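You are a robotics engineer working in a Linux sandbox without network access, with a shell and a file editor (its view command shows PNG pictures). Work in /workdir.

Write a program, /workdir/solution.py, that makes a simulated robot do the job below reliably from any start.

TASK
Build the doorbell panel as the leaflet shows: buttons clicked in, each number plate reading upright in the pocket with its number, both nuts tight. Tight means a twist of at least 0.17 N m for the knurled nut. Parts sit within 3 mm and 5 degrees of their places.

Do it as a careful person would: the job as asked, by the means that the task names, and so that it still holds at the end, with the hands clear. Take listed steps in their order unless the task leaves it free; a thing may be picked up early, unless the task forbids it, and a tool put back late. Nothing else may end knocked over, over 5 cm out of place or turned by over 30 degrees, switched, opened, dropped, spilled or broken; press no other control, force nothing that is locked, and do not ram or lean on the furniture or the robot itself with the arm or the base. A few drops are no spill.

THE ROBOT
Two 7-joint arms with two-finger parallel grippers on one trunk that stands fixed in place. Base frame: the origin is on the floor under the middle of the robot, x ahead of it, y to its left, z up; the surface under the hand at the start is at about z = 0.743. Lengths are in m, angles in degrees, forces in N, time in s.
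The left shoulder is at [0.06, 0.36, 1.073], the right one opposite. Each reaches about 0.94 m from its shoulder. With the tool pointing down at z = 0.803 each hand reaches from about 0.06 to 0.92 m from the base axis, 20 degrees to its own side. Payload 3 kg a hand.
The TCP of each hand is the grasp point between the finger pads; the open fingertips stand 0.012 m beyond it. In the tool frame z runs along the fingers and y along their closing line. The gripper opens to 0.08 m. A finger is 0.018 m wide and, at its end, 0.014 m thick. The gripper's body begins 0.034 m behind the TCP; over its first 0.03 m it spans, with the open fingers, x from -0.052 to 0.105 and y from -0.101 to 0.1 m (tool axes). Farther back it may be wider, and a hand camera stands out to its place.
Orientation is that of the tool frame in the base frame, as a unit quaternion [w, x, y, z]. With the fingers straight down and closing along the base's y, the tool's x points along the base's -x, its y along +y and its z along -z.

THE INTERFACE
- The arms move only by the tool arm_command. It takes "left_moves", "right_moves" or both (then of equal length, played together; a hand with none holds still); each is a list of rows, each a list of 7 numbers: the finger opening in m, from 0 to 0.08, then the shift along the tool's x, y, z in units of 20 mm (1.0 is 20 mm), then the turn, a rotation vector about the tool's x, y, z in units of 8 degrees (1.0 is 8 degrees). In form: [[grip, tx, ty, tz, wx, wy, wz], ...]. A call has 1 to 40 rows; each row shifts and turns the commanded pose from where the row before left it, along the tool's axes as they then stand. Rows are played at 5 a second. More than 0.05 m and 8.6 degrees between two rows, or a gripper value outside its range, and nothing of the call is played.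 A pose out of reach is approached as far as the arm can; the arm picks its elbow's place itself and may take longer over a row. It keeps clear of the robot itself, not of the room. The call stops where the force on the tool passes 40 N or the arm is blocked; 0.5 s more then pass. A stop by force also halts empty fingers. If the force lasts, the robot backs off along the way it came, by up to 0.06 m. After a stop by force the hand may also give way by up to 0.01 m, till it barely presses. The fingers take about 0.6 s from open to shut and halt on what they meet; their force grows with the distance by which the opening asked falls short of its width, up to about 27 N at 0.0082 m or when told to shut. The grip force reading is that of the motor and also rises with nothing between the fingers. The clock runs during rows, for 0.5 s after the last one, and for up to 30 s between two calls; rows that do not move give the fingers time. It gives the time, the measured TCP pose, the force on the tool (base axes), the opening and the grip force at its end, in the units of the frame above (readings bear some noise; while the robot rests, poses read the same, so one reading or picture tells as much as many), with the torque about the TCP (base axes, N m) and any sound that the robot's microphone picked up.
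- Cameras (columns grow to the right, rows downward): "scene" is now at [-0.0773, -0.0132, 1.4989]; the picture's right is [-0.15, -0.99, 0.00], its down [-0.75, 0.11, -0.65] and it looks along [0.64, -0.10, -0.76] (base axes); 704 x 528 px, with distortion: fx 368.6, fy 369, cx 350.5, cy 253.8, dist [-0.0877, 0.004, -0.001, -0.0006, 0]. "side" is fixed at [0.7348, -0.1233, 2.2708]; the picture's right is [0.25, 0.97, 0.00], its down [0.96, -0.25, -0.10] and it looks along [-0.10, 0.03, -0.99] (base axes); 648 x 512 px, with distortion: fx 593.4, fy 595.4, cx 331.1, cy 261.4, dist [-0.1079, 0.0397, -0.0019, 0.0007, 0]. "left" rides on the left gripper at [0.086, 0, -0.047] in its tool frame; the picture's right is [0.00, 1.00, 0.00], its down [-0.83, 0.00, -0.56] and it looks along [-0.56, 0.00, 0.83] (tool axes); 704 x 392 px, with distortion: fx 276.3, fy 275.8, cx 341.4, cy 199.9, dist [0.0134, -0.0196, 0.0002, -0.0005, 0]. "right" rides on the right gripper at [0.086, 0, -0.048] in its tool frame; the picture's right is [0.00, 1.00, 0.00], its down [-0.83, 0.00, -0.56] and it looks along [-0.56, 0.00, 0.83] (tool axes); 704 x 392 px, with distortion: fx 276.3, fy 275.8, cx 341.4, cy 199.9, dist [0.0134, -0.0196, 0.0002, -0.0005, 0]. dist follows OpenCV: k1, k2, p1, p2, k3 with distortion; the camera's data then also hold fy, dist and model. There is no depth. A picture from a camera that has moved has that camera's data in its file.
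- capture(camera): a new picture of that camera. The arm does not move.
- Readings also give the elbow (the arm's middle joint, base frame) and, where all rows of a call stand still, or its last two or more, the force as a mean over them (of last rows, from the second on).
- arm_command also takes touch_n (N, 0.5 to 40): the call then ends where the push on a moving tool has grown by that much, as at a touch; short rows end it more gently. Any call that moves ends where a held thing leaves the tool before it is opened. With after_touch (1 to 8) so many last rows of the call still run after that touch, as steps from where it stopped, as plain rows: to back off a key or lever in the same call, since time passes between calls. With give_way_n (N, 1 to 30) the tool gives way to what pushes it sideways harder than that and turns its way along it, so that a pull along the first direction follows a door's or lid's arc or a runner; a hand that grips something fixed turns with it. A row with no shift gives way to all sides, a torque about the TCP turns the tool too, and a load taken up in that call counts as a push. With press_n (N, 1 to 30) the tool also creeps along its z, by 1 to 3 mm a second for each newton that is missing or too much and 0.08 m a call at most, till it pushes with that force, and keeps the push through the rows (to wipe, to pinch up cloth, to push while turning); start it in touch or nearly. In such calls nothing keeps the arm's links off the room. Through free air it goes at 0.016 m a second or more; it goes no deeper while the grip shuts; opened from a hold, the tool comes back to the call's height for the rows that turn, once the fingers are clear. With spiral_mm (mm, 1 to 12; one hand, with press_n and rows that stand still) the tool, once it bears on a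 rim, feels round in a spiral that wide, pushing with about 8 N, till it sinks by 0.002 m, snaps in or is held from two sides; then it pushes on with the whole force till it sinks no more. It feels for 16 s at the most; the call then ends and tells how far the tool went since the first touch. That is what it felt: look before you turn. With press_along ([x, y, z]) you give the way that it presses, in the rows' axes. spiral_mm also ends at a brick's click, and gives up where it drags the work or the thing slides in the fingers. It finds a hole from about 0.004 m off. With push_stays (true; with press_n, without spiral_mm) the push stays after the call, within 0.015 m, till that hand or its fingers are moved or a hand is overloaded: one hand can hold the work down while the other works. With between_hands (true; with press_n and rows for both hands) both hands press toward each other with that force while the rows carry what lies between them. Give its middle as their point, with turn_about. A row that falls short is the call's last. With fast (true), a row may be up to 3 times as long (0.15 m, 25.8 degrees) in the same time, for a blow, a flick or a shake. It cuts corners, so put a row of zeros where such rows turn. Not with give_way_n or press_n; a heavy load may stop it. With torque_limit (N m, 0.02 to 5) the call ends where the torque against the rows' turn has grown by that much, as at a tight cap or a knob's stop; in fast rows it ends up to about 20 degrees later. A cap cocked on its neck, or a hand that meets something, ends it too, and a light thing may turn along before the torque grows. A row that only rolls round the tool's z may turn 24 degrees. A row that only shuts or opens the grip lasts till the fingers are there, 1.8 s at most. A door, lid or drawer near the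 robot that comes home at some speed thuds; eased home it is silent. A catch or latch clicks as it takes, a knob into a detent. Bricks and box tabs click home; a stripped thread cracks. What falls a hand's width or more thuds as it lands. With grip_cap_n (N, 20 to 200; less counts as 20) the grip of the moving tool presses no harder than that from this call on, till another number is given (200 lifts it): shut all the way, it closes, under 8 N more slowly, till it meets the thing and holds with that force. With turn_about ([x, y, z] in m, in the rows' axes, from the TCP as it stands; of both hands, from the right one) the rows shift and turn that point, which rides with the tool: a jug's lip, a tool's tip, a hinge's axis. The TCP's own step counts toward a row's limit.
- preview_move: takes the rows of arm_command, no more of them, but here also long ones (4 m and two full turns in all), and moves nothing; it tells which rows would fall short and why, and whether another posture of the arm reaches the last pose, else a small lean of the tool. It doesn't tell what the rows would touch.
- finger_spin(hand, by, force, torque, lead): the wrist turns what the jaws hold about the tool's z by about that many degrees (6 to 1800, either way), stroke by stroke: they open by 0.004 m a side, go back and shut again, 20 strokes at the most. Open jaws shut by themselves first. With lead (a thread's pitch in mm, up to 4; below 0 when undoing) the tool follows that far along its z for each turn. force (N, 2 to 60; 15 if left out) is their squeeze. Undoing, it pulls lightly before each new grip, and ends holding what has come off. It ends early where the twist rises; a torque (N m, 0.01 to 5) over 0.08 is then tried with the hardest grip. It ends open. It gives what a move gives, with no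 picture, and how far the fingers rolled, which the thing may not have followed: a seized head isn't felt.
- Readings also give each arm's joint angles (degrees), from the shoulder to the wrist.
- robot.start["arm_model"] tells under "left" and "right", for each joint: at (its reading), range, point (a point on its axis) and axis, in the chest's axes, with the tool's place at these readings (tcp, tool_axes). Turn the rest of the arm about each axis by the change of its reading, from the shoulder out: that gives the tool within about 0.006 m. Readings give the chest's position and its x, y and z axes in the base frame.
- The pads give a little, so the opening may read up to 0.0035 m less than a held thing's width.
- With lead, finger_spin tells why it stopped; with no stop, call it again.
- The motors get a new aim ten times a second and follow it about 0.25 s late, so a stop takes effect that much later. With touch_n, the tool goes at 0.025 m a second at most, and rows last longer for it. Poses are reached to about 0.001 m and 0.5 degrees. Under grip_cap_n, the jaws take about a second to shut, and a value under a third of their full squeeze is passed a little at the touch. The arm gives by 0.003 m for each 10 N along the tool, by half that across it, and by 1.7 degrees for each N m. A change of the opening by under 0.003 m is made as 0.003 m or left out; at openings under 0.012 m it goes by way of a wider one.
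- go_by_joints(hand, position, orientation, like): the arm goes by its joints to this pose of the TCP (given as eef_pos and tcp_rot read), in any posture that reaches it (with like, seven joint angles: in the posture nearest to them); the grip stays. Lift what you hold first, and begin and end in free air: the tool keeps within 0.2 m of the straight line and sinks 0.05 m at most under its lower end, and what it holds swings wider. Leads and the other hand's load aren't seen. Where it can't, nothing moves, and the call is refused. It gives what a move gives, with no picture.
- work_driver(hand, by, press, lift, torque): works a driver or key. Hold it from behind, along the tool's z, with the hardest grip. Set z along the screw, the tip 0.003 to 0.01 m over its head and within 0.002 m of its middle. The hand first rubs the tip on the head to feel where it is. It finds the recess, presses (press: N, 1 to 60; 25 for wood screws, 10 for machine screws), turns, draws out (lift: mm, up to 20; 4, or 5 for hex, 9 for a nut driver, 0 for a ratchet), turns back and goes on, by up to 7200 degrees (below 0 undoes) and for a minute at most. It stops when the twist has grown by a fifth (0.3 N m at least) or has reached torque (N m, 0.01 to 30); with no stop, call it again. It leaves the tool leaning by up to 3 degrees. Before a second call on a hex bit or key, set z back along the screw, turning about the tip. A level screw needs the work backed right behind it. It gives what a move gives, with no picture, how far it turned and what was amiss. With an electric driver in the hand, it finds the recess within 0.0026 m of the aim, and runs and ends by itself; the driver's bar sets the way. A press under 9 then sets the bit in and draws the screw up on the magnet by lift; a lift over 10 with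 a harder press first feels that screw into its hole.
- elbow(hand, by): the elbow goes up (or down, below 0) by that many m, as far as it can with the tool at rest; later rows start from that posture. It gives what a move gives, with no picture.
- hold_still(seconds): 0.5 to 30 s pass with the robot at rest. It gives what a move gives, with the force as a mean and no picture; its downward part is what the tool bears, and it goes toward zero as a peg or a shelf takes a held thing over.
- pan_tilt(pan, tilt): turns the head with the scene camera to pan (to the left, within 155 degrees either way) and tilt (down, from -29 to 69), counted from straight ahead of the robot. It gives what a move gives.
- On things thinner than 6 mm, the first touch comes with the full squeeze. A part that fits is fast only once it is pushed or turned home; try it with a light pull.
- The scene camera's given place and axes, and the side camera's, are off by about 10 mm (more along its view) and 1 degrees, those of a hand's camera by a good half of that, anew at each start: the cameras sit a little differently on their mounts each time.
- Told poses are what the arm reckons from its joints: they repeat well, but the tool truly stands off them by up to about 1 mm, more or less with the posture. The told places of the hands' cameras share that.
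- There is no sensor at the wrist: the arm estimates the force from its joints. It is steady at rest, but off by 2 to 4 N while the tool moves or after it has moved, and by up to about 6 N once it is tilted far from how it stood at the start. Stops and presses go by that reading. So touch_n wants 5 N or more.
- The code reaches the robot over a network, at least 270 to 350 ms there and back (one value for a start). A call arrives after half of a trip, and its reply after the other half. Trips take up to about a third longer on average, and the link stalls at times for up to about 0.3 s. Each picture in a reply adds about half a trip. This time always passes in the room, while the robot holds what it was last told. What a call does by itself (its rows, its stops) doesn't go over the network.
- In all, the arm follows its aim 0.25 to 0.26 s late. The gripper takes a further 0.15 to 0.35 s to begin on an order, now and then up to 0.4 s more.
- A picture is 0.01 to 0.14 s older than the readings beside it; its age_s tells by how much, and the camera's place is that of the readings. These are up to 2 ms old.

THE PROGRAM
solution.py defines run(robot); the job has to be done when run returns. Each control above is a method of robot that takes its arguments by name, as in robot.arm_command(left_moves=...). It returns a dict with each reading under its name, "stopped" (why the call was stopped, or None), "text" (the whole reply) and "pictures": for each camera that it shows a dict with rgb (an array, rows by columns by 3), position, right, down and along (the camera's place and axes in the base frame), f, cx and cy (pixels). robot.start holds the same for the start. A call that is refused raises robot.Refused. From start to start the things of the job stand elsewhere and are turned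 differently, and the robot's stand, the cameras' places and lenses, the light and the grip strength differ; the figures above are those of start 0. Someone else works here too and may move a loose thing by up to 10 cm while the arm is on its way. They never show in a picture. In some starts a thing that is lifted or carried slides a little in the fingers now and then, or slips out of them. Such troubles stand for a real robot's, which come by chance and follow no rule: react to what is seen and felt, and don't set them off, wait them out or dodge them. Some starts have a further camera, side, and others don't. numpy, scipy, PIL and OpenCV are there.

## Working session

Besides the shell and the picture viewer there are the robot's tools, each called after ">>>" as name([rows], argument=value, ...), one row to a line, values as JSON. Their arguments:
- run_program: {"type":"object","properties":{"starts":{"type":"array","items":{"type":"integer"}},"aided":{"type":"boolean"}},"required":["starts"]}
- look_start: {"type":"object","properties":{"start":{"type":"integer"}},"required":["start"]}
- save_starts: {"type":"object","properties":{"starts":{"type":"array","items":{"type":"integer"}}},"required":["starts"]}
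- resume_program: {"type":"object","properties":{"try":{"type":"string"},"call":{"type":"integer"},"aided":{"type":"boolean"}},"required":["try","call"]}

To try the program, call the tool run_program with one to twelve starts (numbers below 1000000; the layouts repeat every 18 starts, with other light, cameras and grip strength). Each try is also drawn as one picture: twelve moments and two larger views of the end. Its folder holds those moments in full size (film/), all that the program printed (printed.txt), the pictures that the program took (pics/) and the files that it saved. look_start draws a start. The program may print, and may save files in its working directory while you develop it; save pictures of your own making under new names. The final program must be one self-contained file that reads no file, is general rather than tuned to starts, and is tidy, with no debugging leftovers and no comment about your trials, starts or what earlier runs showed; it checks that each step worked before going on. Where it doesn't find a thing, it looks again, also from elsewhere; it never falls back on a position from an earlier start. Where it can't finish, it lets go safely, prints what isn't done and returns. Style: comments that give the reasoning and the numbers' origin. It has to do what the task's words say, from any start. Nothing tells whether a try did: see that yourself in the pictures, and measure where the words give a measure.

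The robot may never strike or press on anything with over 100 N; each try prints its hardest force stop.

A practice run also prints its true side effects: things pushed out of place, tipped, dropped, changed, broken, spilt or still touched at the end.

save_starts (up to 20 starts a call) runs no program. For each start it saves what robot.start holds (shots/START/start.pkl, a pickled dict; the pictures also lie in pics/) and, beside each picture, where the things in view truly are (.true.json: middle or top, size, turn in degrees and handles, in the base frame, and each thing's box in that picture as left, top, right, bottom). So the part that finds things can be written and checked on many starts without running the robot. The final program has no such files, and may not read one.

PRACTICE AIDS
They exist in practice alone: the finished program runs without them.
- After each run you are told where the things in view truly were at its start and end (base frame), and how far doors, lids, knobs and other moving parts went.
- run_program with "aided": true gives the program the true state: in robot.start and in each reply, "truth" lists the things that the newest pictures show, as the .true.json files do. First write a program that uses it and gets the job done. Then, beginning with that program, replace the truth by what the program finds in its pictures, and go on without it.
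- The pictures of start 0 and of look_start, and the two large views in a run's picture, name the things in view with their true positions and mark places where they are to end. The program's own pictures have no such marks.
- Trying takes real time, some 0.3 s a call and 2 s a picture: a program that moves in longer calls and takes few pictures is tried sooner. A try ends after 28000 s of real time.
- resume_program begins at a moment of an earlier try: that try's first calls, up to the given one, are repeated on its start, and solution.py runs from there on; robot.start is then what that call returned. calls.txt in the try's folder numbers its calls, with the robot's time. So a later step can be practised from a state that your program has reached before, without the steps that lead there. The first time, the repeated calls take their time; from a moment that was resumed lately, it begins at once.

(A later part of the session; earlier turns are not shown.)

```bash
cd /workdir && cat src/10_geometry.py src/30_shapes.py
```

```text
"""Builds the doorbell panel in the leaflet's order: speaker, eight buttons, number
plates 1-4 and 5-8, face plate, two knurled nuts.

Everything is planned in the frame of the back panel as it lies at first: the origin
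is the middle of its top, x runs to the right as its digits read, y away from the
reader, z up. The panel also serves as the target on which each hand camera is
calibrated. Parts are found by fitting their edges to the hand cameras' pictures. A part
that can't go straight to its place (tipped over, or out of the placing arm's reach) is
first set down on the mat, as often as it takes to right it.

Lengths are in m, angles in degrees, forces in N, unless a name or comment says otherwise.
"""
import functools
import itertools
import re

import cv2
import numpy as np
from scipy.ndimage import maximum_filter
from scipy.optimize import least_squares
from scipy.spatial.transform import Rotation

MM = 0.001
X, Y, Z = np.eye(3)

# ---- The kit and the bench, measured by triangulation in calibrated hand pictures. ----
PANEL_HALF = np.array([140, 80]) * MM
ROWS = np.array([54, 18, -18, -54]) * MM
SOCKETS = np.array([[x * MM, y] for x in (-46, 47) for y in ROWS])
POCKETS = np.array([[x * MM, y] for x in (-8, 85) for y in ROWS])  # numbered 1 to 8
SPEAKER_WELL = np.array([-88, 36]) * MM
POCKET_HALF, SOCKET_RADIUS, WELL_RADIUS = np.array([25, 12]) * MM, 9 * MM, 24 * MM
STUDS = np.array([[-118, -40], [126, 0]]) * MM
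STUD_TOP = 20 * MM
FLOOR = -6 * MM  # of sockets, pockets and the well
MAT_Z, BENCH_Z = -30 * MM, -39 * MM
MAT = np.array([[-0.450, -0.215], [0.410, 0.125]])  # lower and upper corner
TAPE = np.array([[-0.320, 0.125], [0.180, 0.165]])
BENCH = np.array([[-0.610, -0.245], [0.770, 0.515]])
# Centroid of each printed digit from the middle of its pocket.
DIGIT_OFFSETS = np.array([[-0.27, -0.62], [-0.04, -0.20], [0.38, -0.06], [0.33, -0.21],
                          [-0.18, 0.18], [-0.45, -0.13], [-0.11, 1.62], [-0.22, 0.04]]) * MM
DIGITS = np.c_[POCKETS + DIGIT_OFFSETS, np.full(8, -5.5 * MM)]
# The bench's height is told as about 0.743 m; this only seeds the search for the panel.
PANEL_HEIGHT_GUESS = 0.743 - BENCH_Z

# ---- The gripper, from the robot's description. ----
TIP = 12 * MM  # fingertips beyond the TCP
FINGER_HALF_WIDTH, FINGER_THICKNESS = 9 * MM, 14 * MM
OPEN = 80 * MM
EMPTY_GAP = 8 * MM  # well under the thinnest handle, the face plate's bar


class Trouble(Exception):
    """A step didn't work out; the caller looks again and retries."""


class NoWay(Trouble):
    """No clear way to a pose was found; nothing has moved."""


# ======================================================================================
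# Poses: 4 x 4 matrices, singly or stacked
# ======================================================================================

def pose(place=(0, 0, 0), axes=np.eye(3)):
    place, axes = np.asarray(place, float), np.asarray(axes, float)
    result = np.zeros(np.broadcast_shapes(place.shape[:-1], axes.shape[:-2]) + (4, 4))
    result[..., :3, :3], result[..., :3, 3], result[..., 3, 3] = axes, place, 1
    return result


def shift(x=0.0, y=0.0, z=0.0):
    return pose(np.stack(np.broadcast_arrays(x, y, z), -1))


def turn(axis, degrees):
    vector = np.radians(degrees)[..., None] * np.asarray(axis, float)
    matrix = Rotation.from_rotvec(vector.reshape(-1, 3)).as_matrix()
    return pose(axes=matrix.reshape(vector.shape + (3,)))


def inverse(frame):
    axes = np.swapaxes(frame[..., :3, :3], -1, -2)
    return pose(-(axes @ frame[..., :3, 3:])[..., 0], axes)


def rotated(frame, vectors):
    return np.asarray(vectors) @ np.swapaxes(frame[..., :3, :3], -1, -2)


def placed(frame, points):
    """Points (n x 3) given in the frame, in the frame's parent."""
    return rotated(frame, points) + frame[..., None, :3, 3]


def rotation_vector(frame):
    """In radians."""
    matrix = frame[..., :3, :3]
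    return Rotation.from_matrix(matrix.reshape(-1, 3, 3)).as_rotvec().reshape(matrix.shape[:-1])


def difference(start, end):
    """Shift and rotation vector (radians), both in the parent's axes, from start to end."""
    return np.concatenate([end[..., :3, 3] - start[..., :3, 3],
                           rotation_vector(end @ inverse(start))], -1)


def nudged(frame, step):
    """The frame shifted and turned about its own origin: the reverse of difference()."""
    spin = turn(step[..., 3:], np.degrees(1.0))
    return pose(frame[..., :3, 3] + step[..., :3], (spin @ frame)[..., :3, :3])


def length(vectors):
    return np.sqrt(np.einsum("...i,...i", vectors, vectors))


def unit(vectors):
    return vectors / (length(vectors)[..., None] + 1e-12)


def apart(a, b):
    """Distance and angle between two poses."""
    step = difference(a, b)
    return length(step[..., :3]), np.degrees(length(step[..., 3:]))


def angle_between(a, b):
    return np.degrees(np.arccos(np.clip(np.sum(unit(a) * unit(b), -1), -1, 1)))


def wrapped(degrees):
    return (degrees + 180) % 360 - 180


# Fingers straight down, closing along the panel's x, the camera on the reader's side.
DOWN = pose(axes=np.array([-Y, -X, -Z]).T)


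def aim(place, yaw=0.0, pitch=0.0, roll=0.0):
    """A tool pose. Pitch turns about the closing line and raises the camera."""
    return pose(place) @ turn(Z, yaw) @ DOWN @ turn(Y, pitch) @ turn(X, roll)


def grid(*values):
    """Every combination of the values, as one flat array for each."""
    return [v.ravel() for v in np.meshgrid(*values, indexing="ij")]


def inside(points, corners, margin=0.0):
    x, y = points[..., 0], points[..., 1]
    return ((x >= corners[0][0] - margin) & (x <= corners[1][0] + margin)
            & (y >= corners[0][1] - margin) & (y <= corners[1][1] + margin))


def box_distance(points, low, high):
    """Signed distance from a box that is aligned with the axes."""
    excess = np.maximum(np.asarray(low) - points, points - np.asarray(high))
    deepest = np.maximum(np.maximum(excess[..., 0], excess[..., 1]), excess[..., 2])
    return length(np.maximum(excess, 0)) + np.minimum(deepest, 0)
# ======================================================================================
# The parts' shapes
# ======================================================================================

class Prism:
    """An upright cylinder (radius) or box (two half widths) of a part. Sizes are in mm.

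    One without height is a mark on a face. Trust is less for rounded or mirroring edges,
    which don't show quite where they are.
    """

    def __init__(self, half, bottom, top, material, centre=(0, 0), trust=1.0, facing=1):
        self.half, self.centre = np.atleast_1d(half) * MM, np.array([*centre, 0]) * MM
        self.bottom, self.top = bottom * MM, top * MM
        self.material, self.trust, self.facing = material, trust, facing
        self.round, self.flat = len(self.half) == 1, bottom == top

    def distance(self, points):
        across = (points - self.centre)[..., :2]
        across = length(across)[..., None] if self.round else np.abs(across)
        along = np.maximum(self.bottom - points[..., 2:], points[..., 2:] - self.top)
        excess = np.concatenate([across - self.half, along], -1)
        deepest = np.maximum(np.maximum(excess[..., 0], excess[..., 1]), excess[..., -1])
        return length(np.maximum(excess, 0)) + np.minimum(deepest, 0)

    def corners(self, sides):
        if self.round:
            return self.centre + self.half * turn(Z, np.arange(sides) * 360 / sides)[:, :3, 0]
        return self.centre + np.array([[1, -1, 0], [1, 1, 0], [-1, 1, 0], [-1, -1, 0]]) * [*self.half, 0]

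    def edges(self, spacing):
        """Rows of: point, tangent, the normals of the two faces, sharpness, trust."""
        rows = []

        def line(a, b, one, other, sharp):
            count = max(1, round(length(b - a) / spacing))
            for share in (np.arange(count) + 0.5) / count:
                rows.append([*(a + share * (b - a)), *unit(b - a), *one, *other, sharp, self.trust])

        sides = max(16, round(6.3 * self.half[0] / spacing))
        ring = self.corners(sides)
        if self.round:  # the middles of the polygon's sides are to lie on the circle
            ring = self.centre + (ring - self.centre) / np.cos(np.pi / sides)
        ends = [(self.top, self.facing)] if self.flat else [(self.top, 1), (self.bottom, -1)]
        for (a, b), (z, up) in itertools.product(zip(ring, np.roll(ring, -1, 0)), ends):
            line(a + z * Z, b + z * Z, up * Z, up * Z if self.flat else unit(np.cross(b - a, Z)), True)
        if not self.flat:
            ring = self.corners(48)
            normals = unit(np.cross(ring - np.roll(ring, 1, 0), Z))
            for corner, one, other in zip(ring, normals, np.roll(normals, -1, 0)):
                line(corner + self.bottom * Z, corner + self.top * Z, one, other, not self.round)
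        return np.array(rows)


class Shape:
    """A kind of part. Its origin is the middle of its outline and height, z points up.

    Sizes are in mm. The sides are the ways to grip it, as the heading of the closing line
    and the width there; the first one suits its seat. The fingertips go past the handle by depth.
    """

    def __init__(self, name, height, prisms, spacing, rests, sides, depth, self_righting=30, handle=(0, 0, 0)):
        self.name, self.height, self.prisms = name, height * MM, prisms
        self.sides, self.depth, self.handle = sides, depth * MM, np.array(handle) * MM
        self.self_righting = self_righting  # it falls back onto its foot from this tilt
        self.solids = [prism for prism in prisms if not prism.flat]
        self.round = all(prism.round for prism in prisms)
        self.rests = np.array(rests)  # the ways in which it can lie on a level top
        self.edges = np.concatenate([prism.edges(spacing * MM) for prism in prisms])
        self.hull = np.concatenate([solid.corners(16) + z * Z for solid in self.solids
                                    for z in (solid.bottom, solid.top)])
        self.radius = length(self.hull).max()
        self.skin, self.normals, self.materials = self.cover(1.6 * spacing * MM)
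        self.evidence = np.array([EVIDENCE[material] for material in self.materials])
        self.wobble = np.degrees(2.5 * MM / self.radius)  # what a fit of its tilt may be off by
        self._shown = {}

    def distance(self, points):
        return np.min([solid.distance(points) for solid in self.solids], 0)

    def relief(self, points):
        """The height of the upright part's top at each point; -1 beside it and in its windows."""
        heights = np.full(points.shape[:-1], -1.0)
        for prism in self.prisms:
            over = prism.distance(points * [1, 1, 0] + prism.top * Z) <= 0
            heights[over] = -1 if prism.material == "window" else prism.top
        return heights

    def cover(self, spacing):
        """Evenly spread points on the surface, their normals and their materials."""
        ticks = np.arange(-self.radius, self.radius, spacing)
        # A skew lattice meets all faces alike.
        points = rotated(turn(unit(np.array([1, 2, 3])), 50), np.stack(grid(ticks, ticks, ticks), 1))
        points = points[np.abs(self.distance(points)) < spacing / 2]
        normals = unit(np.stack([self.distance(points + 1e-5 * axis) - self.distance(points)
                                 for axis in (X, Y, Z)], 1))
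        points = points - self.distance(points)[:, None] * normals
        materials = np.full(len(points), self.prisms[0].material, object)
        for prism in self.prisms:
            # A mark may stand a little proud of the face that bears it.
            onto = points * [1, 1, 0] + prism.top * Z if prism.flat else points
            bears = (prism.distance(onto) < 0.01 * MM) & (length(onto - points) < 2 * MM)
            points[bears], materials[bears] = onto[bears], prism.material
        if self.name == "nut":  # its flat faces are polished
            materials[(materials == "steel") & (np.abs(normals[:, 2]) > 0.7)] = "mirror"
        return points, normals, materials

    def unhidden(self, points, eye):
        """Which of the points on the part the part itself doesn't hide from the eye."""
        way = np.geomspace(0.7 * MM, 50 * MM, 14)[:, None, None] * unit(eye - points)
        return self.distance(points + way).min(0) > -0.05 * MM

    def visible_edges(self, eye):
        """Points, tangents and trust of the edges that show from the eye (part's frame)."""
        sight = unit(eye - self.edges[:, :3])
        one, other = (np.sum(sight * self.edges[:, i:i + 3], 1) > 0 for i in (6, 9))
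        edges = self.edges[np.where(self.edges[:, 12] > 0, one | other, one ^ other)]
        edges = edges[self.unhidden(edges[:, :3], eye)]
        return edges[:, :3], edges[:, 3:6], edges[:, 13]

    def shown(self, eyes):
        """For each eye (part's frame), the area with which each point of the skin shows."""
        sights = unit(eyes)
        cells, which = np.unique(np.round(4 * sights), axis=0, return_inverse=True)
        for cell in map(tuple, cells):
            if cell not in self._shown:
                far = 0.15 * unit(np.array(cell))
                self._shown[cell] = self.unhidden(self.skin + 0.7 * MM * self.normals, far)
        table = np.array([self._shown[cell] for cell in map(tuple, cells)])
        return np.maximum(sights @ self.normals.T, 0) * table[which.ravel()] * (4 / len(self.skin))


def tipped(*degrees):
    return [turn(X, angle) for angle in degrees]


SPEAKER = Shape("speaker", 16, [Prism(23, -7.5, 7.5, "black")], 4, tipped(0, 90), [(0, 46)], 0.5, 45)
BUTTON = Shape("button", 19, [Prism(8, -9.2, 6.7, "brass"), Prism(5.65, 8.3, 8.3, "white")],
               1.7, tipped(0, 90, 180), [(0, 16)], 1, 34)
NUT = Shape("nut", 16, [Prism(12.3, -3, 8, "steel"), Prism(7, -8, -3, "steel", trust=0.5),
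                        Prism(3.35, 8, 8, "hole"), Prism(3.35, -8, -8, "hole", facing=-1)],
            1.8, tipped(0, 43, 90, 180), [(0, 24.6)], 0, 30)
PLATE_COLOURS = ["red", "orange", "yellow", "green", "teal", "blue", "purple", "pink"]  # 1 to 8
PLATES = [Shape(f"plate {number}", 16,
                [Prism((23.7, 10.7), -8, -3.9, colour, trust=0.4), Prism((21.7, 8.7), -3.9, 7.7, colour, trust=0.6),
                 Prism((16, 6), 8.2, 8.2, "white")],
                2.5, tipped(0, 100, 180) + [turn(Y, 100)], [(90, 18.5), (0, 46)], 0, 45)
          for number, colour in enumerate(PLATE_COLOURS, 1)]
BACK_PANEL = Shape("back panel", 0, [Prism(PANEL_HALF / MM, MAT_Z / MM, 0, "black")], 8, tipped(0), [], 0)
BAR_X = 26 * MM
FACE_PLATE = Shape("face plate", 24,
                   [Prism(PANEL_HALF / MM, -12, -9.7, "steel"), Prism((6, 60), -9.7, 11, "white", (BAR_X / MM, 0), 0.2),
                    Prism(27, -9.7, 3, "steel", SPEAKER_WELL / MM, 0.2)]
                   + [Prism(half, -9.7, -9.7, "window", centre / MM) for half, centres in
                      (((23.25, 10.3), POCKETS), (9.4, SOCKETS), (4.2, STUDS)) for centre in centres],
                   7, tipped(0), [(0, 14)], 1, handle=(BAR_X / MM, 0, 3))
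```

```bash
cd /workdir && cat src/32_fit.py src/34_find.py
```

```text
# ======================================================================================
# Finding parts in pictures
# ======================================================================================

def edge_matches(shape, frame, view, reach):
    """The part's visible edge points, the pixels they snap to, their normals and weights."""
    points, tangents, trust = shape.visible_edges(placed(inverse(frame), view.eye[None])[0])
    seen = view.sees(placed(frame, points))
    pixels, normals = view.across(placed(frame, points[seen]), rotated(frame, tangents[seen]))
    pixels, contrast = view.snap(pixels, normals, reach)
    return points[seen], pixels, normals, trust[seen] * np.clip(contrast / 0.08 - 0.15, 0, 1)


def refine(shape, frame, views, spread, reaches=(4, 2.5, 1.5, 1.5)):
    """Moves the part's edges onto the pictures' edges.

    The spread says how far it may shift (m) and turn (degrees) along each of the views' axes.
    """
    spread = np.r_[spread[:3], np.radians(spread[3:])]
    scaled = np.zeros(6)
    for reach in reaches:
        current = nudged(frame, scaled * spread)
        probes = nudged(current, 1e-5 * np.eye(6))
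        misses, slopes, weights = [], [], []
        for view in views:
            points, pixels, normals, weight = edge_matches(shape, current, view, reach)
            miss = np.sum((view.project(placed(current, points)) - pixels) * normals, -1)
            probed = np.sum((view.project(placed(probes, points)) - pixels) * normals, -1)
            misses.append(miss)
            slopes.append((probed - miss).T / 1e-5 * spread)
            weights.append(weight)
        misses, slopes, weights = (np.concatenate(each) for each in (misses, slopes, weights))
        step = np.zeros(6)
        for tolerance in (reach, reach / 2, reach / 3, reach / 3):  # stray edges count ever less
            weighted = slopes.T * (weights / (1 + ((misses + slopes @ step) / tolerance) ** 2))
            step = -np.linalg.solve(weighted @ slopes + np.eye(6), weighted @ misses + scaled)
        scaled += step
    return nudged(frame, scaled * spread)


RANDOM = np.random.default_rng(0)
LEVEL = np.array([3 * MM, 3 * MM, 0.3 * MM, 0.01, 0.01, 6])  # spreads for a part that lies flat
ANY_WAY = np.array([3 * MM, 3 * MM, 3 * MM, 10, 10, 10])
# The strokes of "FLAT" on a label, and a bar for the digit: x, y of both ends in mm.
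LETTERING = np.array([[-13, -2.7, -13, 2.8], [-13, 2.6, -9.6, 2.6], [-13, 0, -9.8, 0], [-7.7, 2.8, -7.7, -2.4],
                      [-7.7, -2.4, -4.2, -2.4], [-3, -2.7, -0.7, 2.8], [-0.7, 2.8, 1.7, -2.7], [-2, -1, 0.7, -1],
                      [2.1, 2.6, 6.5, 2.6], [4.3, 2.6, 4.3, -2.7], [11.7, 2.6, 11.7, -2.6]]) * MM


def ground_height(points):
    heights = np.where(inside(points, MAT), MAT_Z, BENCH_Z)
    on_panel = inside(points, [-PANEL_HALF, PANEL_HALF])
    spots = points[on_panel][:, None, :2]
    sunk = (np.abs(spots - POCKETS) < POCKET_HALF).all(2) | (length(spots - SOCKETS) < SOCKET_RADIUS)
    heights[on_panel] = FLOOR * (sunk | (length(spots - SPEAKER_WELL) < WELL_RADIUS)).any(1)
    return heights


def lowered(shape, frames, surface=ground_height):
    """The frames moved up or down till the part touches the surface."""
    points = placed(frames, np.r_[shape.hull, shape.skin])
    return shift(z=(surface(points) - points[..., 2]).max(-1)) @ frames


def colour_match(shape, frames, views):
    """For each frame, how much of the part's area shows the right colours, and how much shows."""
    matching, shown = 0, 1e-6
    for view in views:
        labels = view.labels(placed(frames, shape.skin))
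        areas = shape.shown(placed(inverse(frames), view.eye[None])[:, 0]) * (labels > 0) / len(views)
        matching += np.sum(areas * shape.evidence[np.arange(len(shape.skin)), labels], 1)
        shown += areas.sum(1)
    return matching, shown


def edge_match(shape, frames, views):
    """For frames that differ little, the share of the part's edges that the pictures confirm."""
    found, expected = 0.0, 1e-6
    for view in views:
        points, tangents, trust = shape.visible_edges(placed(inverse(frames[0]), view.eye[None])[0])
        trust = trust * view.sees(placed(frames[0], points))
        normals = view.across(placed(frames[0], points), rotated(frames[0], tangents))[1]
        found += np.tanh(view.contrast(view.project(placed(frames, points)), normals) / 0.09) @ trust
        expected += trust.sum()
    return found / expected


def quality(shape, frame, views):
    """Near 1 for a true fit, under 0.5 for a false one."""
    matching, shown = colour_match(shape, frame[None], views)
    return np.cbrt(matching / np.maximum(shown, 0.4) * edge_match(shape, frame[None], views) ** 2)[0]


def climb(score, frame, spread, rounds=5):
    """Random search for a higher score, in steps that shrink. The spread is as for refine()."""
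    for size in np.geomspace(1, 0.25, rounds):
        moves = RANDOM.normal(size=(36, 6)) * np.r_[spread[:3], np.radians(spread[3:])] * size
        moves[0] = 0
        trials = nudged(frame, moves)
        frame = trials[np.argmax(score(trials))]
    return frame


def likeness(shape, frames, views):
    return 0.6 * colour_match(shape, frames, views)[0] + edge_match(shape, frames, views)


def ways_to_lie(shape, place, surface):
    """For each way of lying near a place: poses (by heading first), and whether they are level."""
    ring = turn(Z, np.arange(0, 360, 45))[:, :3, 0]
    spots = place * [1, 1, 0] + 0.25 * shape.radius * np.r_[[0 * X], ring]
    grounds = surface(place + shape.radius * np.array([0.8 * ring, 0.4 * ring]))
    for rest in shape.rests:
        yaws = [0] if shape.round and abs(rest[2, 2]) > 0.99 else np.arange(0, 360, 15)
        turned = turn(Z, yaws)[:, None] @ rest
        for ground in np.unique(grounds):
            yield pose(spots + (ground - placed(rest, shape.hull)[:, 2].min()) * Z) @ turned, True
        # It may lean on a step. The face plate is so long that it can reach the panel's edge from afar.
        leans, downhill = ((15, 30, 55) if rest[2, 2] > 0.99 else (20,)) if np.ptp(grounds) else (), ring
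        if shape is FACE_PLATE and inside(place, [-PANEL_HALF, PANEL_HALF], shape.radius):
            leans, downhill = (7, 11, 16), np.copysign([X, Y], place)
        for lean in leans:
            tipping = turn(np.cross(Z, downhill), lean)[:, None]
            yield lowered(shape, pose(spots) @ tipping @ turned[:, None], surface), False


def locate(shape, place, views, surface, effort=2):
    """The pose of a part near a place, however it lies. More effort follows up more guesses."""
    def by_colour(frames):
        return colour_match(shape, frames, views)[0]

    def by_both(frames):
        return likeness(shape, frames, views)

    def spread(level):
        step, lean = 0.1 * shape.radius, 0 if level else shape.wobble
        return np.array([step, step, lean * 0.15 * MM, lean, lean, 4 + shape.wobble])

    def finish(frame, level):
        frame = climb(by_both, frame, 0.5 * spread(level), 4)
        if shape is FACE_PLATE:  # most of its edges also match if it is taken to lie whole rows aside
            frame = climb(by_both, frame, 0.12 * spread(level), 4)
            frame = max(frame @ shift(y=np.arange(-2, 3) * (ROWS[0] - ROWS[1])), key=lambda f: by_both(f[None])[0])
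        frame = refine(shape, frame, views, LEVEL if level else ANY_WAY, (3, 2, 1.5))
        # A free fit always scores a little higher, so it has to be clearly better.
        return by_both(frame[None])[0] - (0 if level else 0.06), frame

    guesses = []
    for frames, level in ways_to_lie(shape, place, surface):
        # Colours hardly tell one end from the other, so each range of headings gets a guess.
        for sector in np.array_split(frames, min(len(frames), effort)):
            sector = sector.reshape(-1, 4, 4)
            frame = climb(by_colour, sector[np.argmax(by_colour(sector))], spread(level), 3)
            guesses.append((by_both(frame[None])[0], frame, level))
    fits = [finish(frame, level) for _, frame, level in sorted(guesses, key=lambda guess: -guess[0])[:effort + 1]]
    best = max(fits, key=lambda fit: fit[0])
    leaning = finish(best[1], False)  # on another part
    locate.fits = [(round(float(s), 2), round(angle_between(f[:3, 2], Z))) for s, f in fits + [leaning]] #dev
    return leaning[1] if leaning[0] > best[0] + 0.03 else best[1]


def agreed_places(points, votes, views):
    """Those of the points at which the votes of the views that see them peak, the surest first."""
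    share = votes / np.maximum(sum(view.sees(points) for view in views), 3)
    peaks = (share >= maximum_filter(share, 7)) & (share > 0.2)
    return points[peaks][np.argsort(-share[peaks])]


def ringed_places(radius, views):
    """Points over the panel around which the views show a level ring of that radius."""
    points = np.array([plane(-PANEL_HALF, PANEL_HALF, 1.5 * MM, z) for z in np.arange(9, 38, 2) * MM], np.float32)
    votes = sum(np.tanh(view.contrast(*view.across(points + radius * outward, np.cross(Z, outward))) / 0.06) / 18
                for view in views for outward in turn(Z, np.arange(18) * 20)[:, :3, 0])
    return agreed_places(points, votes, views)


def dull_places(radius, views):
    """Points over the face plate where the views show a patch of steel that is darker than the rest."""
    points, votes = plane(-PANEL_HALF, PANEL_HALF, 1.5 * MM, 16 * MM), 0
    for view in views:
        size, bright = radius * view.focal[0] / view.eye[2], np.log(view.rgb.max(2) + np.float32(20))
        steel = np.zeros_like(bright)
        view.paint(steel, BACK_PANEL.hull * [1, 1, 0], 1)
        steel *= length(tints(blurred(view.rgb, 1)) - view.cast) < 0.2
        around = blurred(bright * steel, 1.5 * size) / (blurred(steel, 1.5 * size) + 1e-3)
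        dullness = blurred(np.clip((around - bright) / 0.25, -1, 1) * steel, 0.45 * size)
        votes = votes + sample(dullness, view.project(points)) * view.sees(points)
    return agreed_places(points, votes, views)


def locate_on_panel(shape, views, surface):
    """The pose of the speaker or a nut on the panel, from its edges alone; or None."""
    face, by_edges = shape.prisms[-1], functools.partial(edge_match, shape, views=views)
    leans = plane((-90, -90), (90, 90), 15).reshape(-1, 3)
    leans = turn(leans[length(leans) <= 90], 1.0)
    ends = np.array(tipped(0, 180) if shape is NUT else tipped(0))[:, None]
    ways = (leans @ ends).reshape(-1, 4, 4)
    # The speaker's rim and a nut's hole show as rings. A nut on its side doesn't mirror the light.
    guesses = [(pose(place) @ leans @ shift(z=-abs(face.top)) @ ends).reshape(-1, 4, 4)
               for place in ringed_places(face.half[0], views)[:12]]
    for place in dull_places(shape.radius, views)[:4] if shape is NUT else []:
        spots = pose(place) @ shift(*grid(*[np.arange(-4, 5, 2) * MM] * 3))
        guesses.append(np.array([spots[np.argmax(by_edges(spots @ way))] @ way for way in ways]))
    fits = []
    for frames in guesses:
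        afloat = (frames - lowered(shape, frames, surface))[:, 2, 3]
        resting = frames[(afloat > -5 * MM) & (afloat < 10 * MM)]  # a nut may hang on its stud
        for frame in sorted(resting, key=lambda frame: -by_edges(frame[None])[0])[:3]:
            frame = refine(shape, climb(by_edges, frame, ANY_WAY / 3, 4), views, ANY_WAY, (3, 2, 1.5))
            fits.append((by_edges(frame[None])[0], frame))
    locate_on_panel.fits = [(round(float(e), 2), (f[:3, 3] * 1000).round().tolist(), round(angle_between(f[:3, 2], Z))) for e, f in fits] #dev
    log('RING', shape.name, len(views), sorted(locate_on_panel.fits)[::-1][:6:2]) #dev
    share, frame = max(fits, key=lambda fit: fit[0], default=(0, None))
    return frame if share > 0.45 else None  # over half of a true fit's edges show, about a third of a false one's


def legibility(frame, views):
    """Above zero if the plate's label reads along its x axis, below if it reads the other way."""
    window = plane((-14.5 * MM, -4 * MM), (14.5 * MM, 4 * MM), 0.5 * MM, 8.2 * MM).reshape(-1, 3)
    share = np.linspace(0, 1, 12)[:, None, None]
    strokes = (share * LETTERING[:, :2] + (1 - share) * LETTERING[:, 2:]).reshape(-1, 2)
    ink = np.exp(-(length(window[:, None, :2] - strokes).min(1) / MM) ** 2)
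    points, votes = placed(frame, window), [0.0]
    for view in views:
        if view.sees(points).all() and angle_between(view.eye - frame[:3, 3], frame[:3, 2]) < 70:
            dark = -view.colours(points).mean(1)
            votes.append(np.corrcoef(dark, ink)[0, 1] - np.corrcoef(dark, ink[::-1])[0, 1])
    return max(votes, key=abs)


def likely_places(shape, views, raster):
    """Points of the raster where the views agree on the part's main colour, the surest first."""
    table = np.maximum(EVIDENCE[shape.prisms[0].material], 0)
    votes, weights = 0, 1e-9
    for view in views:
        labels = view.labels(raster)
        weight = (labels > 0) * unit(view.eye - raster)[..., 2] ** 2
        votes, weights = votes + weight * table[labels], weights + weight
    step = raster[0, 1, 0] - raster[0, 0, 0]
    core, around = (blurred((votes / np.maximum(weights, 0.5)) ** 2, share * shape.radius / step)
                    for share in (0.35, 1.2))
    heat = core - around
    peaks = (heat >= cv2.dilate(heat, np.ones((5, 5)))) & (heat > 0.08)
    return raster[peaks][np.argsort(-heat[peaks])]


def find_leaflet(views):
    """The middle of the leaflet's lower edge, with z up along the paper; or None."""
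    x, z = grid(np.linspace(-0.57, 0.57, 58) * LEAFLET_SIZE[0], np.array([-15, -9, -4, 4, 9, 15, 40]) * MM)
    paper = np.where((np.abs(x) < LEAFLET_SIZE[0] / 2) & (z > 0), 1, -1)
    table = EVIDENCE["white"].round()

    def score(frames):
        labels = np.array([view.labels(placed(frames, np.c_[x, 0 * x, z])) for view in views])
        return np.mean(table[labels].sum(0) / np.maximum((labels > 0).sum(0), 1) * paper, 1)

    across, back, yaw = grid(np.arange(-0.2, 0.21, 0.05), np.arange(0.15, 0.36, 0.012), np.arange(-24, 25, 4))
    frames = shift(across, back, BENCH_Z) @ turn(Z, yaw) @ turn(X, -LEAFLET_LEAN)
    frame = climb(score, frames[np.argmax(score(frames))], [0.025, 0.006, 0, 0, 0, 2], 9)
    return frame if score(frame[None])[0] > 0.6 else None
```

```bash
cd /workdir && sed -n '/=== STEP 7 /,/=== STEP 9 /p' runs/043_start602/trace.txt | grep -v "arm_command\|go_by_joints" | cut -c1-170 | head -150
```

```text
[316 630s] === STEP 7 button
[320 638s] inspect button 2 [-404.    78.   -20.8] tilt 0 q 0.90 [(1.43, 0), (1.14, 180), (0.81, 90), (1.38, 1)]
[320 638s] PLAN button left ('direct', 8, 0, np.float64(0.03))
[322 641s] last look edge 0.80 colour 0.95
[323 643s] at grasp [-0.0858 -0.4775  0.9111] 8
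[327 654s] TROUBLE the button slipped out of the fingers
[336 672s]   find button [ 47. -17.   4.] tilt 0 q 0.65 need 1 free True
[336 672s]   find button [ 49. -55.   2.] tilt 163 q -0.49 need 0 free False
[340 679s] inspect button 2 [ 47.2 -17.7   6.5] tilt 1 q 0.76 [(1.05, 1), (1.0, 0), (1.02, 180), (1.06, 1)]
[340 679s] PLAN button left ('direct', -32, 1, np.float64(0.03))
[342 683s] last look edge 0.63 colour -0.15
[342 683s] TROUBLE the button has been moved
[346 689s] inspect button 2 [ 47.4 -17.4   3.5] tilt 0 q 0.71 [(1.05, 0), (1.04, 2), (0.94, 180), (1.05, 2)]
[346 689s] PLAN button left ('direct', -30, 0, np.float64(0.03))
[348 693s] last look edge 0.68 colour -0.17
[348 693s] TROUBLE the button has been moved
[352 700s] inspect button 2 [-504.    24.2  -30. ] tilt 0 q 0.74 [(1.18, 0), (0.79, 180), (0.55, 90), (1.13, 0)]
[352 700s] PLAN button left ('direct', 61, 0, np.float64(0.03))
[354 706s] last look edge 0.81 colour 0.89
[355 709s] at grasp [-0.1597 -0.5254 -0.2149] 8
[360 721s] inserted button short 18.0 [-0.1893 -0.0584]
[362 722s] SLIP 0.0 [0. 0. 0. 0. 0. 0.]
[364 725s] inserted button short 16.5 [ 0.3108 -0.0638]
[365 743s] spiral 1.5 short 16.5 [-0.4925 -0.355 ]
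[366 760s] spiral 3.5 short 16.4 [-0.5649  2.146 ]
[367 777s] spiral 1.5 short 16.3 [0.4251 1.235 ]
[368 794s] spiral 3.5 short 16.1 [-1.4671  1.9559]
[369 794s] TROUBLE the button doesn't go into its place
[369 794s] set down [ 0.02  -0.145 -0.01 ] heading 40 tilt 0
[378 810s] PANEL [-0.0108  0.5357 -0.0171  0.      0.0001  0.0063]
[382 815s] inspect button 2 [  19.8 -145.2  -21. ] tilt 0 q 0.80 [(1.22, 0), (1.01, 180), (0.51, 90), (1.14, 1)]
[382 815s] PLAN button left ('direct', -30, 0, np.float64(0.03))
[384 818s] last look edge 0.84 colour 0.86
[385 821s] at grasp [0.1323 0.8024 0.4849] 8
[390 830s] inserted button short 16.6 [0.1981 0.2288]
[392 832s] SLIP -1.0 [0. 0. 1. 0. 0. 0.]
[394 835s] inserted button short 16.2 [ 0.5948 -0.0755]
[395 852s] spiral 1.5 short 16.3 [0.7959 0.0223]
[396 869s] spiral 3.5 short 15.8 [-1.4896  1.3475]
[397 886s] spiral 1.5 short 15.8 [-1.294   0.9454]
[398 903s] spiral 3.5 short 16.1 [-1.4632  3.7474]
[399 903s] TROUBLE the button doesn't go into its place
[399 903s] set down [ 0.02   -0.17   -0.0093] heading 0 tilt 0
[408 918s] PANEL [ 0.0285  0.8585  0.0742 -0.      0.      0.0054]
[412 925s] inspect button 2 [  19.8 -170.9  -20.8] tilt 0 q 0.89 [(1.44, 0), (1.2, 180), (0.89, 90), (1.38, 1)]
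[412 925s] PLAN button left ('direct', -67, 0, np.float64(0.03))
[414 929s] last look edge 0.88 colour 0.96
[415 931s] at grasp [0.2179 0.066  0.0836] 8
[420 940s] inserted button short 16.9 [0.6234 0.1694]
[422 942s] SLIP 3.0 [ 0.  0. -3.  0.  0.  0.]
[424 946s] inserted button short 13.9 [0.3256 0.3727]
[425 963s] spiral 1.5 short 13.9 [-0.0788 -0.0229]
[426 980s] spiral 3.5 short 13.8 [-2.1643  1.3002]
[427 997s] spiral 1.5 short 13.7 [-1.5732  0.4936]
[428 1014s] spiral 3.5 short 13.6 [-2.3456  3.0023]
[429 1014s] TROUBLE the button doesn't go into its place
[429 1014s] set down [ 0.02   -0.17   -0.0067] heading 0 tilt 0
[438 1028s] PANEL [ 0.122   1.1298  0.0124 -0.0004 -0.0002  0.0294]
[442 1034s] inspect button 2 [  20.4 -170.   -21. ] tilt 0 q 0.87 [(1.33, 0), (1.08, 180), (0.67, 90), (1.22, 6)]
[442 1034s] PLAN button left ('direct', -62, 0, np.float64(0.03))
[444 1038s] last look edge 0.87 colour 0.91
[445 1041s] at grasp [0.779  0.033  0.3121] 8
[448 1046s] TROUBLE the button slipped out of the fingers
[456 1062s]   find button [  14. -106.  -22.] tilt 90 q 0.73 need 1 free True
[456 1062s]   find button [ 48. -55.   6.] tilt 150 q -0.50 need 0 free True
[461 1074s] inspect button 2 [  14.7 -105.7  -22.1] tilt 90 q 0.75 [(1.17, 90), (1.13, 90), (0.9, 180), (1.15, 91)]
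[463 1078s] inspect button 3 [  14.8 -105.6  -22.1] tilt 90 q 0.79 [(1.22, 90), (1.23, 90), (1.13, 90), (1.13, 90), (0.9, 180), (1.16, 92)]
[465 1083s] inspect button 4 [  14.8 -105.5  -22.2] tilt 90 q 0.77 [(1.22, 90), (1.22, 90), (1.12, 90), (1.13, 90), (0.92, 180), (1.15, 92)]
[465 1083s] PLAN button right ('stage', -89, 26, np.float64(0.023))
[467 1091s] last look edge 0.73 colour 0.62
[468 1093s] at grasp [0.1735 0.4567 0.0752] 8
[470 1096s] set down [-0.08   -0.17   -0.0093] heading 0 tilt 30
[481 1127s] inspect button 2 [ -79.8 -174.5  -20.6] tilt 0 q 0.91 [(1.48, 0), (1.23, 180), (0.8, 90), (1.42, 2)]
[481 1127s] PLAN button left ('direct', -25, 0, np.float64(0.03))
[483 1130s] last look edge 0.92 colour 0.89
[484 1133s] at grasp [-0.581   0.6429 -0.1345] 8
[489 1143s] inserted button short 16.9 [-0.0261  0.0935]
[491 1144s] SLIP 0.5 [ 0.   0.  -0.5  0.   0.   0. ]
[493 1148s] inserted button short 16.9 [-0.1283 -0.1054]
[494 1165s] spiral 1.5 short 16.7 [0.3805 0.689 ]
[495 1182s] spiral 3.5 short 16.4 [-1.9039  2.1143]
[496 1199s] spiral 1.5 short 16.3 [-1.1172  0.9056]
[497 1216s] spiral 3.5 short 16.3 [-3.7093  1.6341]
[498 1216s] TROUBLE the button doesn't go into its place
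[498 1216s] set down [ 0.02   -0.145  -0.0099] heading 40 tilt 0
[507 1231s] PANEL [ 0.0315  1.2943 -0.0606 -0.0005  0.0003  0.0254]
[511 1238s] inspect button 2 [  20.5 -145.6  -20.7] tilt 0 q 0.90 [(1.45, 0), (1.21, 180), (0.9, 90), (1.41, 1)]
[511 1238s] PLAN button left ('direct', -36, 0, np.float64(0.03))
[513 1242s] last look edge 0.85 colour 0.93
[514 1245s] at grasp [-0.2942  0.351   0.8416] 8
[519 1254s] inserted button short 16.5 [0.7798 0.6133]
[521 1255s] SLIP -1.0 [0. 0. 1. 0. 0. 0.]
[523 1259s] inserted button short 16.4 [-0.0268  0.0222]
[524 1276s] spiral 1.5 short 16.3 [-0.4323 -0.4734]
[525 1293s] spiral 3.5 short 16.5 [-2.4189  0.7485]
[526 1310s] spiral 1.5 short 16.5 [-2.1189  0.7452]
[527 1327s] spiral 3.5 short 16.2 [-4.8099  1.5749]
[528 1327s] TROUBLE the button doesn't go into its place
[528 1327s] set down [ 0.02   -0.145  -0.0089] heading 40 tilt 0
[537 1343s] PANEL [-0.1434  1.4589  0.1236 -0.0006  0.0004  0.0859]
[541 1349s] inspect button 2 [  20.5 -144.6  -20.6] tilt 0 q 0.88 [(1.42, 0), (1.19, 180), (0.9, 90), (1.38, 0)]
[541 1349s] PLAN button left ('direct', -70, 0, np.float64(0.03))
[543 1353s] last look edge 0.89 colour 0.94
[544 1356s] at grasp [ 0.3651  0.1794 -0.2472] 8
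[549 1366s] inserted button short 16.7 [0.0969 0.5583]
[551 1368s] SLIP 3.0 [ 0.  0. -3.  0.  0.  0.]
[553 1372s] inserted button short 14.1 [0.7935 0.2506]
[554 1389s] spiral 1.5 short 12.4 [0.3992 0.7551]
[555 1406s] spiral 3.5 short 11.5 [ 0.2827 -0.7437]
[556 1423s] spiral 1.5 short 11.5 [ 1.2628 -2.5546]
[557 1440s] spiral 3.5 short 11.4 [-1.1271 -1.6282]
[558 1440s] TROUBLE the button doesn't go into its place
[558 1440s] set down [ 0.02  -0.17  -0.007] heading 0 tilt 0
[567 1454s] PANEL [ 0.0434  1.6794  0.0242 -0.0008  0.0007  0.0791]
[571 1461s] inspect button 2 [  20.2 -170.8  -20.8] tilt 0 q 0.89 [(1.43, 0), (1.18, 180), (0.84, 90), (1.36, 1)]
[571 1461s] PLAN button left ('direct', -36, 0, np.float64(0.03))
[573 1464s] last look edge 0.87 colour 0.94
[574 1467s] at grasp [-0.1057  0.0401  0.1053] 8
[579 1476s] inserted button short 16.7 [0.1975 0.1183]
[581 1478s] SLIP -0.5 [0.  0.  0.5 0.  0.  0. ]
[583 1481s] inserted button short 16.5 [0.2986 0.2172]
[584 1499s] spiral 1.5 short 16.4 [ 0.4953 -0.0849]
[585 1516s] spiral 3.5 short 16.2 [-1.498   0.5371]
[586 1533s] spiral 1.5 short 16.2 [-1.5925  1.0381]
[587 1550s] spiral 3.5 short 15.8 [-2.467   3.3479]
[588 1550s] TROUBLE the button doesn't go into its place
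[588 1550s] set down [ 0.02   -0.145  -0.0097] heading 40 tilt 0
[597 1564s] PANEL [-0.0797  1.9255 -0.138  -0.0011  0.0004  0.1148]
[601 1571s] inspect button 2 [ 47.2 -15.6   3.4] tilt 0 q 0.68 [(0.99, 2), (1.03, 0), (0.9, 175), (0.99, 2)]
[603 1576s] inspect button 3 [ 47.2 -15.9   3.4] tilt 0 q 0.65 [(1.0, 0), (0.97, 180), (0.99, 2), (0.96, 178), (0.9, 180), (0.99, 2)]
[605 1581s] inspect button 4 [ 47.3 -15.8   3.4] tilt 0 q 0.64 [(0.97, 2), (0.99, 1), (1.0, 0), (0.9, 180), (0.91, 178), (0.98, 2)]
[605 1581s] PLAN button left ('direct', -40, 0, np.float64(0.03))
[607 1585s] last look edge 0.84 colour -0.23
[608 1588s] at grasp [ 0.0214 -0.27    0.2448] 8
[613 1598s] inserted button short 4.3 [0.0215 0.5871]
[615 1599s] SLIP 0.5 [ 0.   0.  -0.5  0.   0.   0. ]
[617 1604s] inserted button short 4.0 [0.2259 0.9849]
[618 1608s] spiral 1.5 short -2.9 [ 0.0055 -0.9125]
[623 1616s] top 6 [0.4972 1.0723 1.1004] None
[624 1618s] top 15 [1.1039 1.6657 0.2005] snap
[625 1620s] === STEP 8 button
[629 1625s] PANEL [-0.5837  0.9894 -0.0569 -0.001  -0.0001 -0.4236]
[631 1630s] top 6 [ 0.6311 -0.5691  0.1358] None
[632 1632s] top 15 [ 0.5728 -0.6215  0.1058] None
[633 1635s] top 24 [ 0.6772 -0.2226  0.0058] None
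[634 1637s] top 32 [ 0.6806  0.0774 -0.3942] None
[638 1645s] top 6 [-0.0934 -0.1614  0.0333] None
[639 1647s] top 15 [-0.0483 -0.191   0.021 ] None
[640 1649s] top 24 [0.1605 0.6067 0.0211] None
[641 1652s] top 32 [ 0.2617  0.7056 -0.3789] None
```

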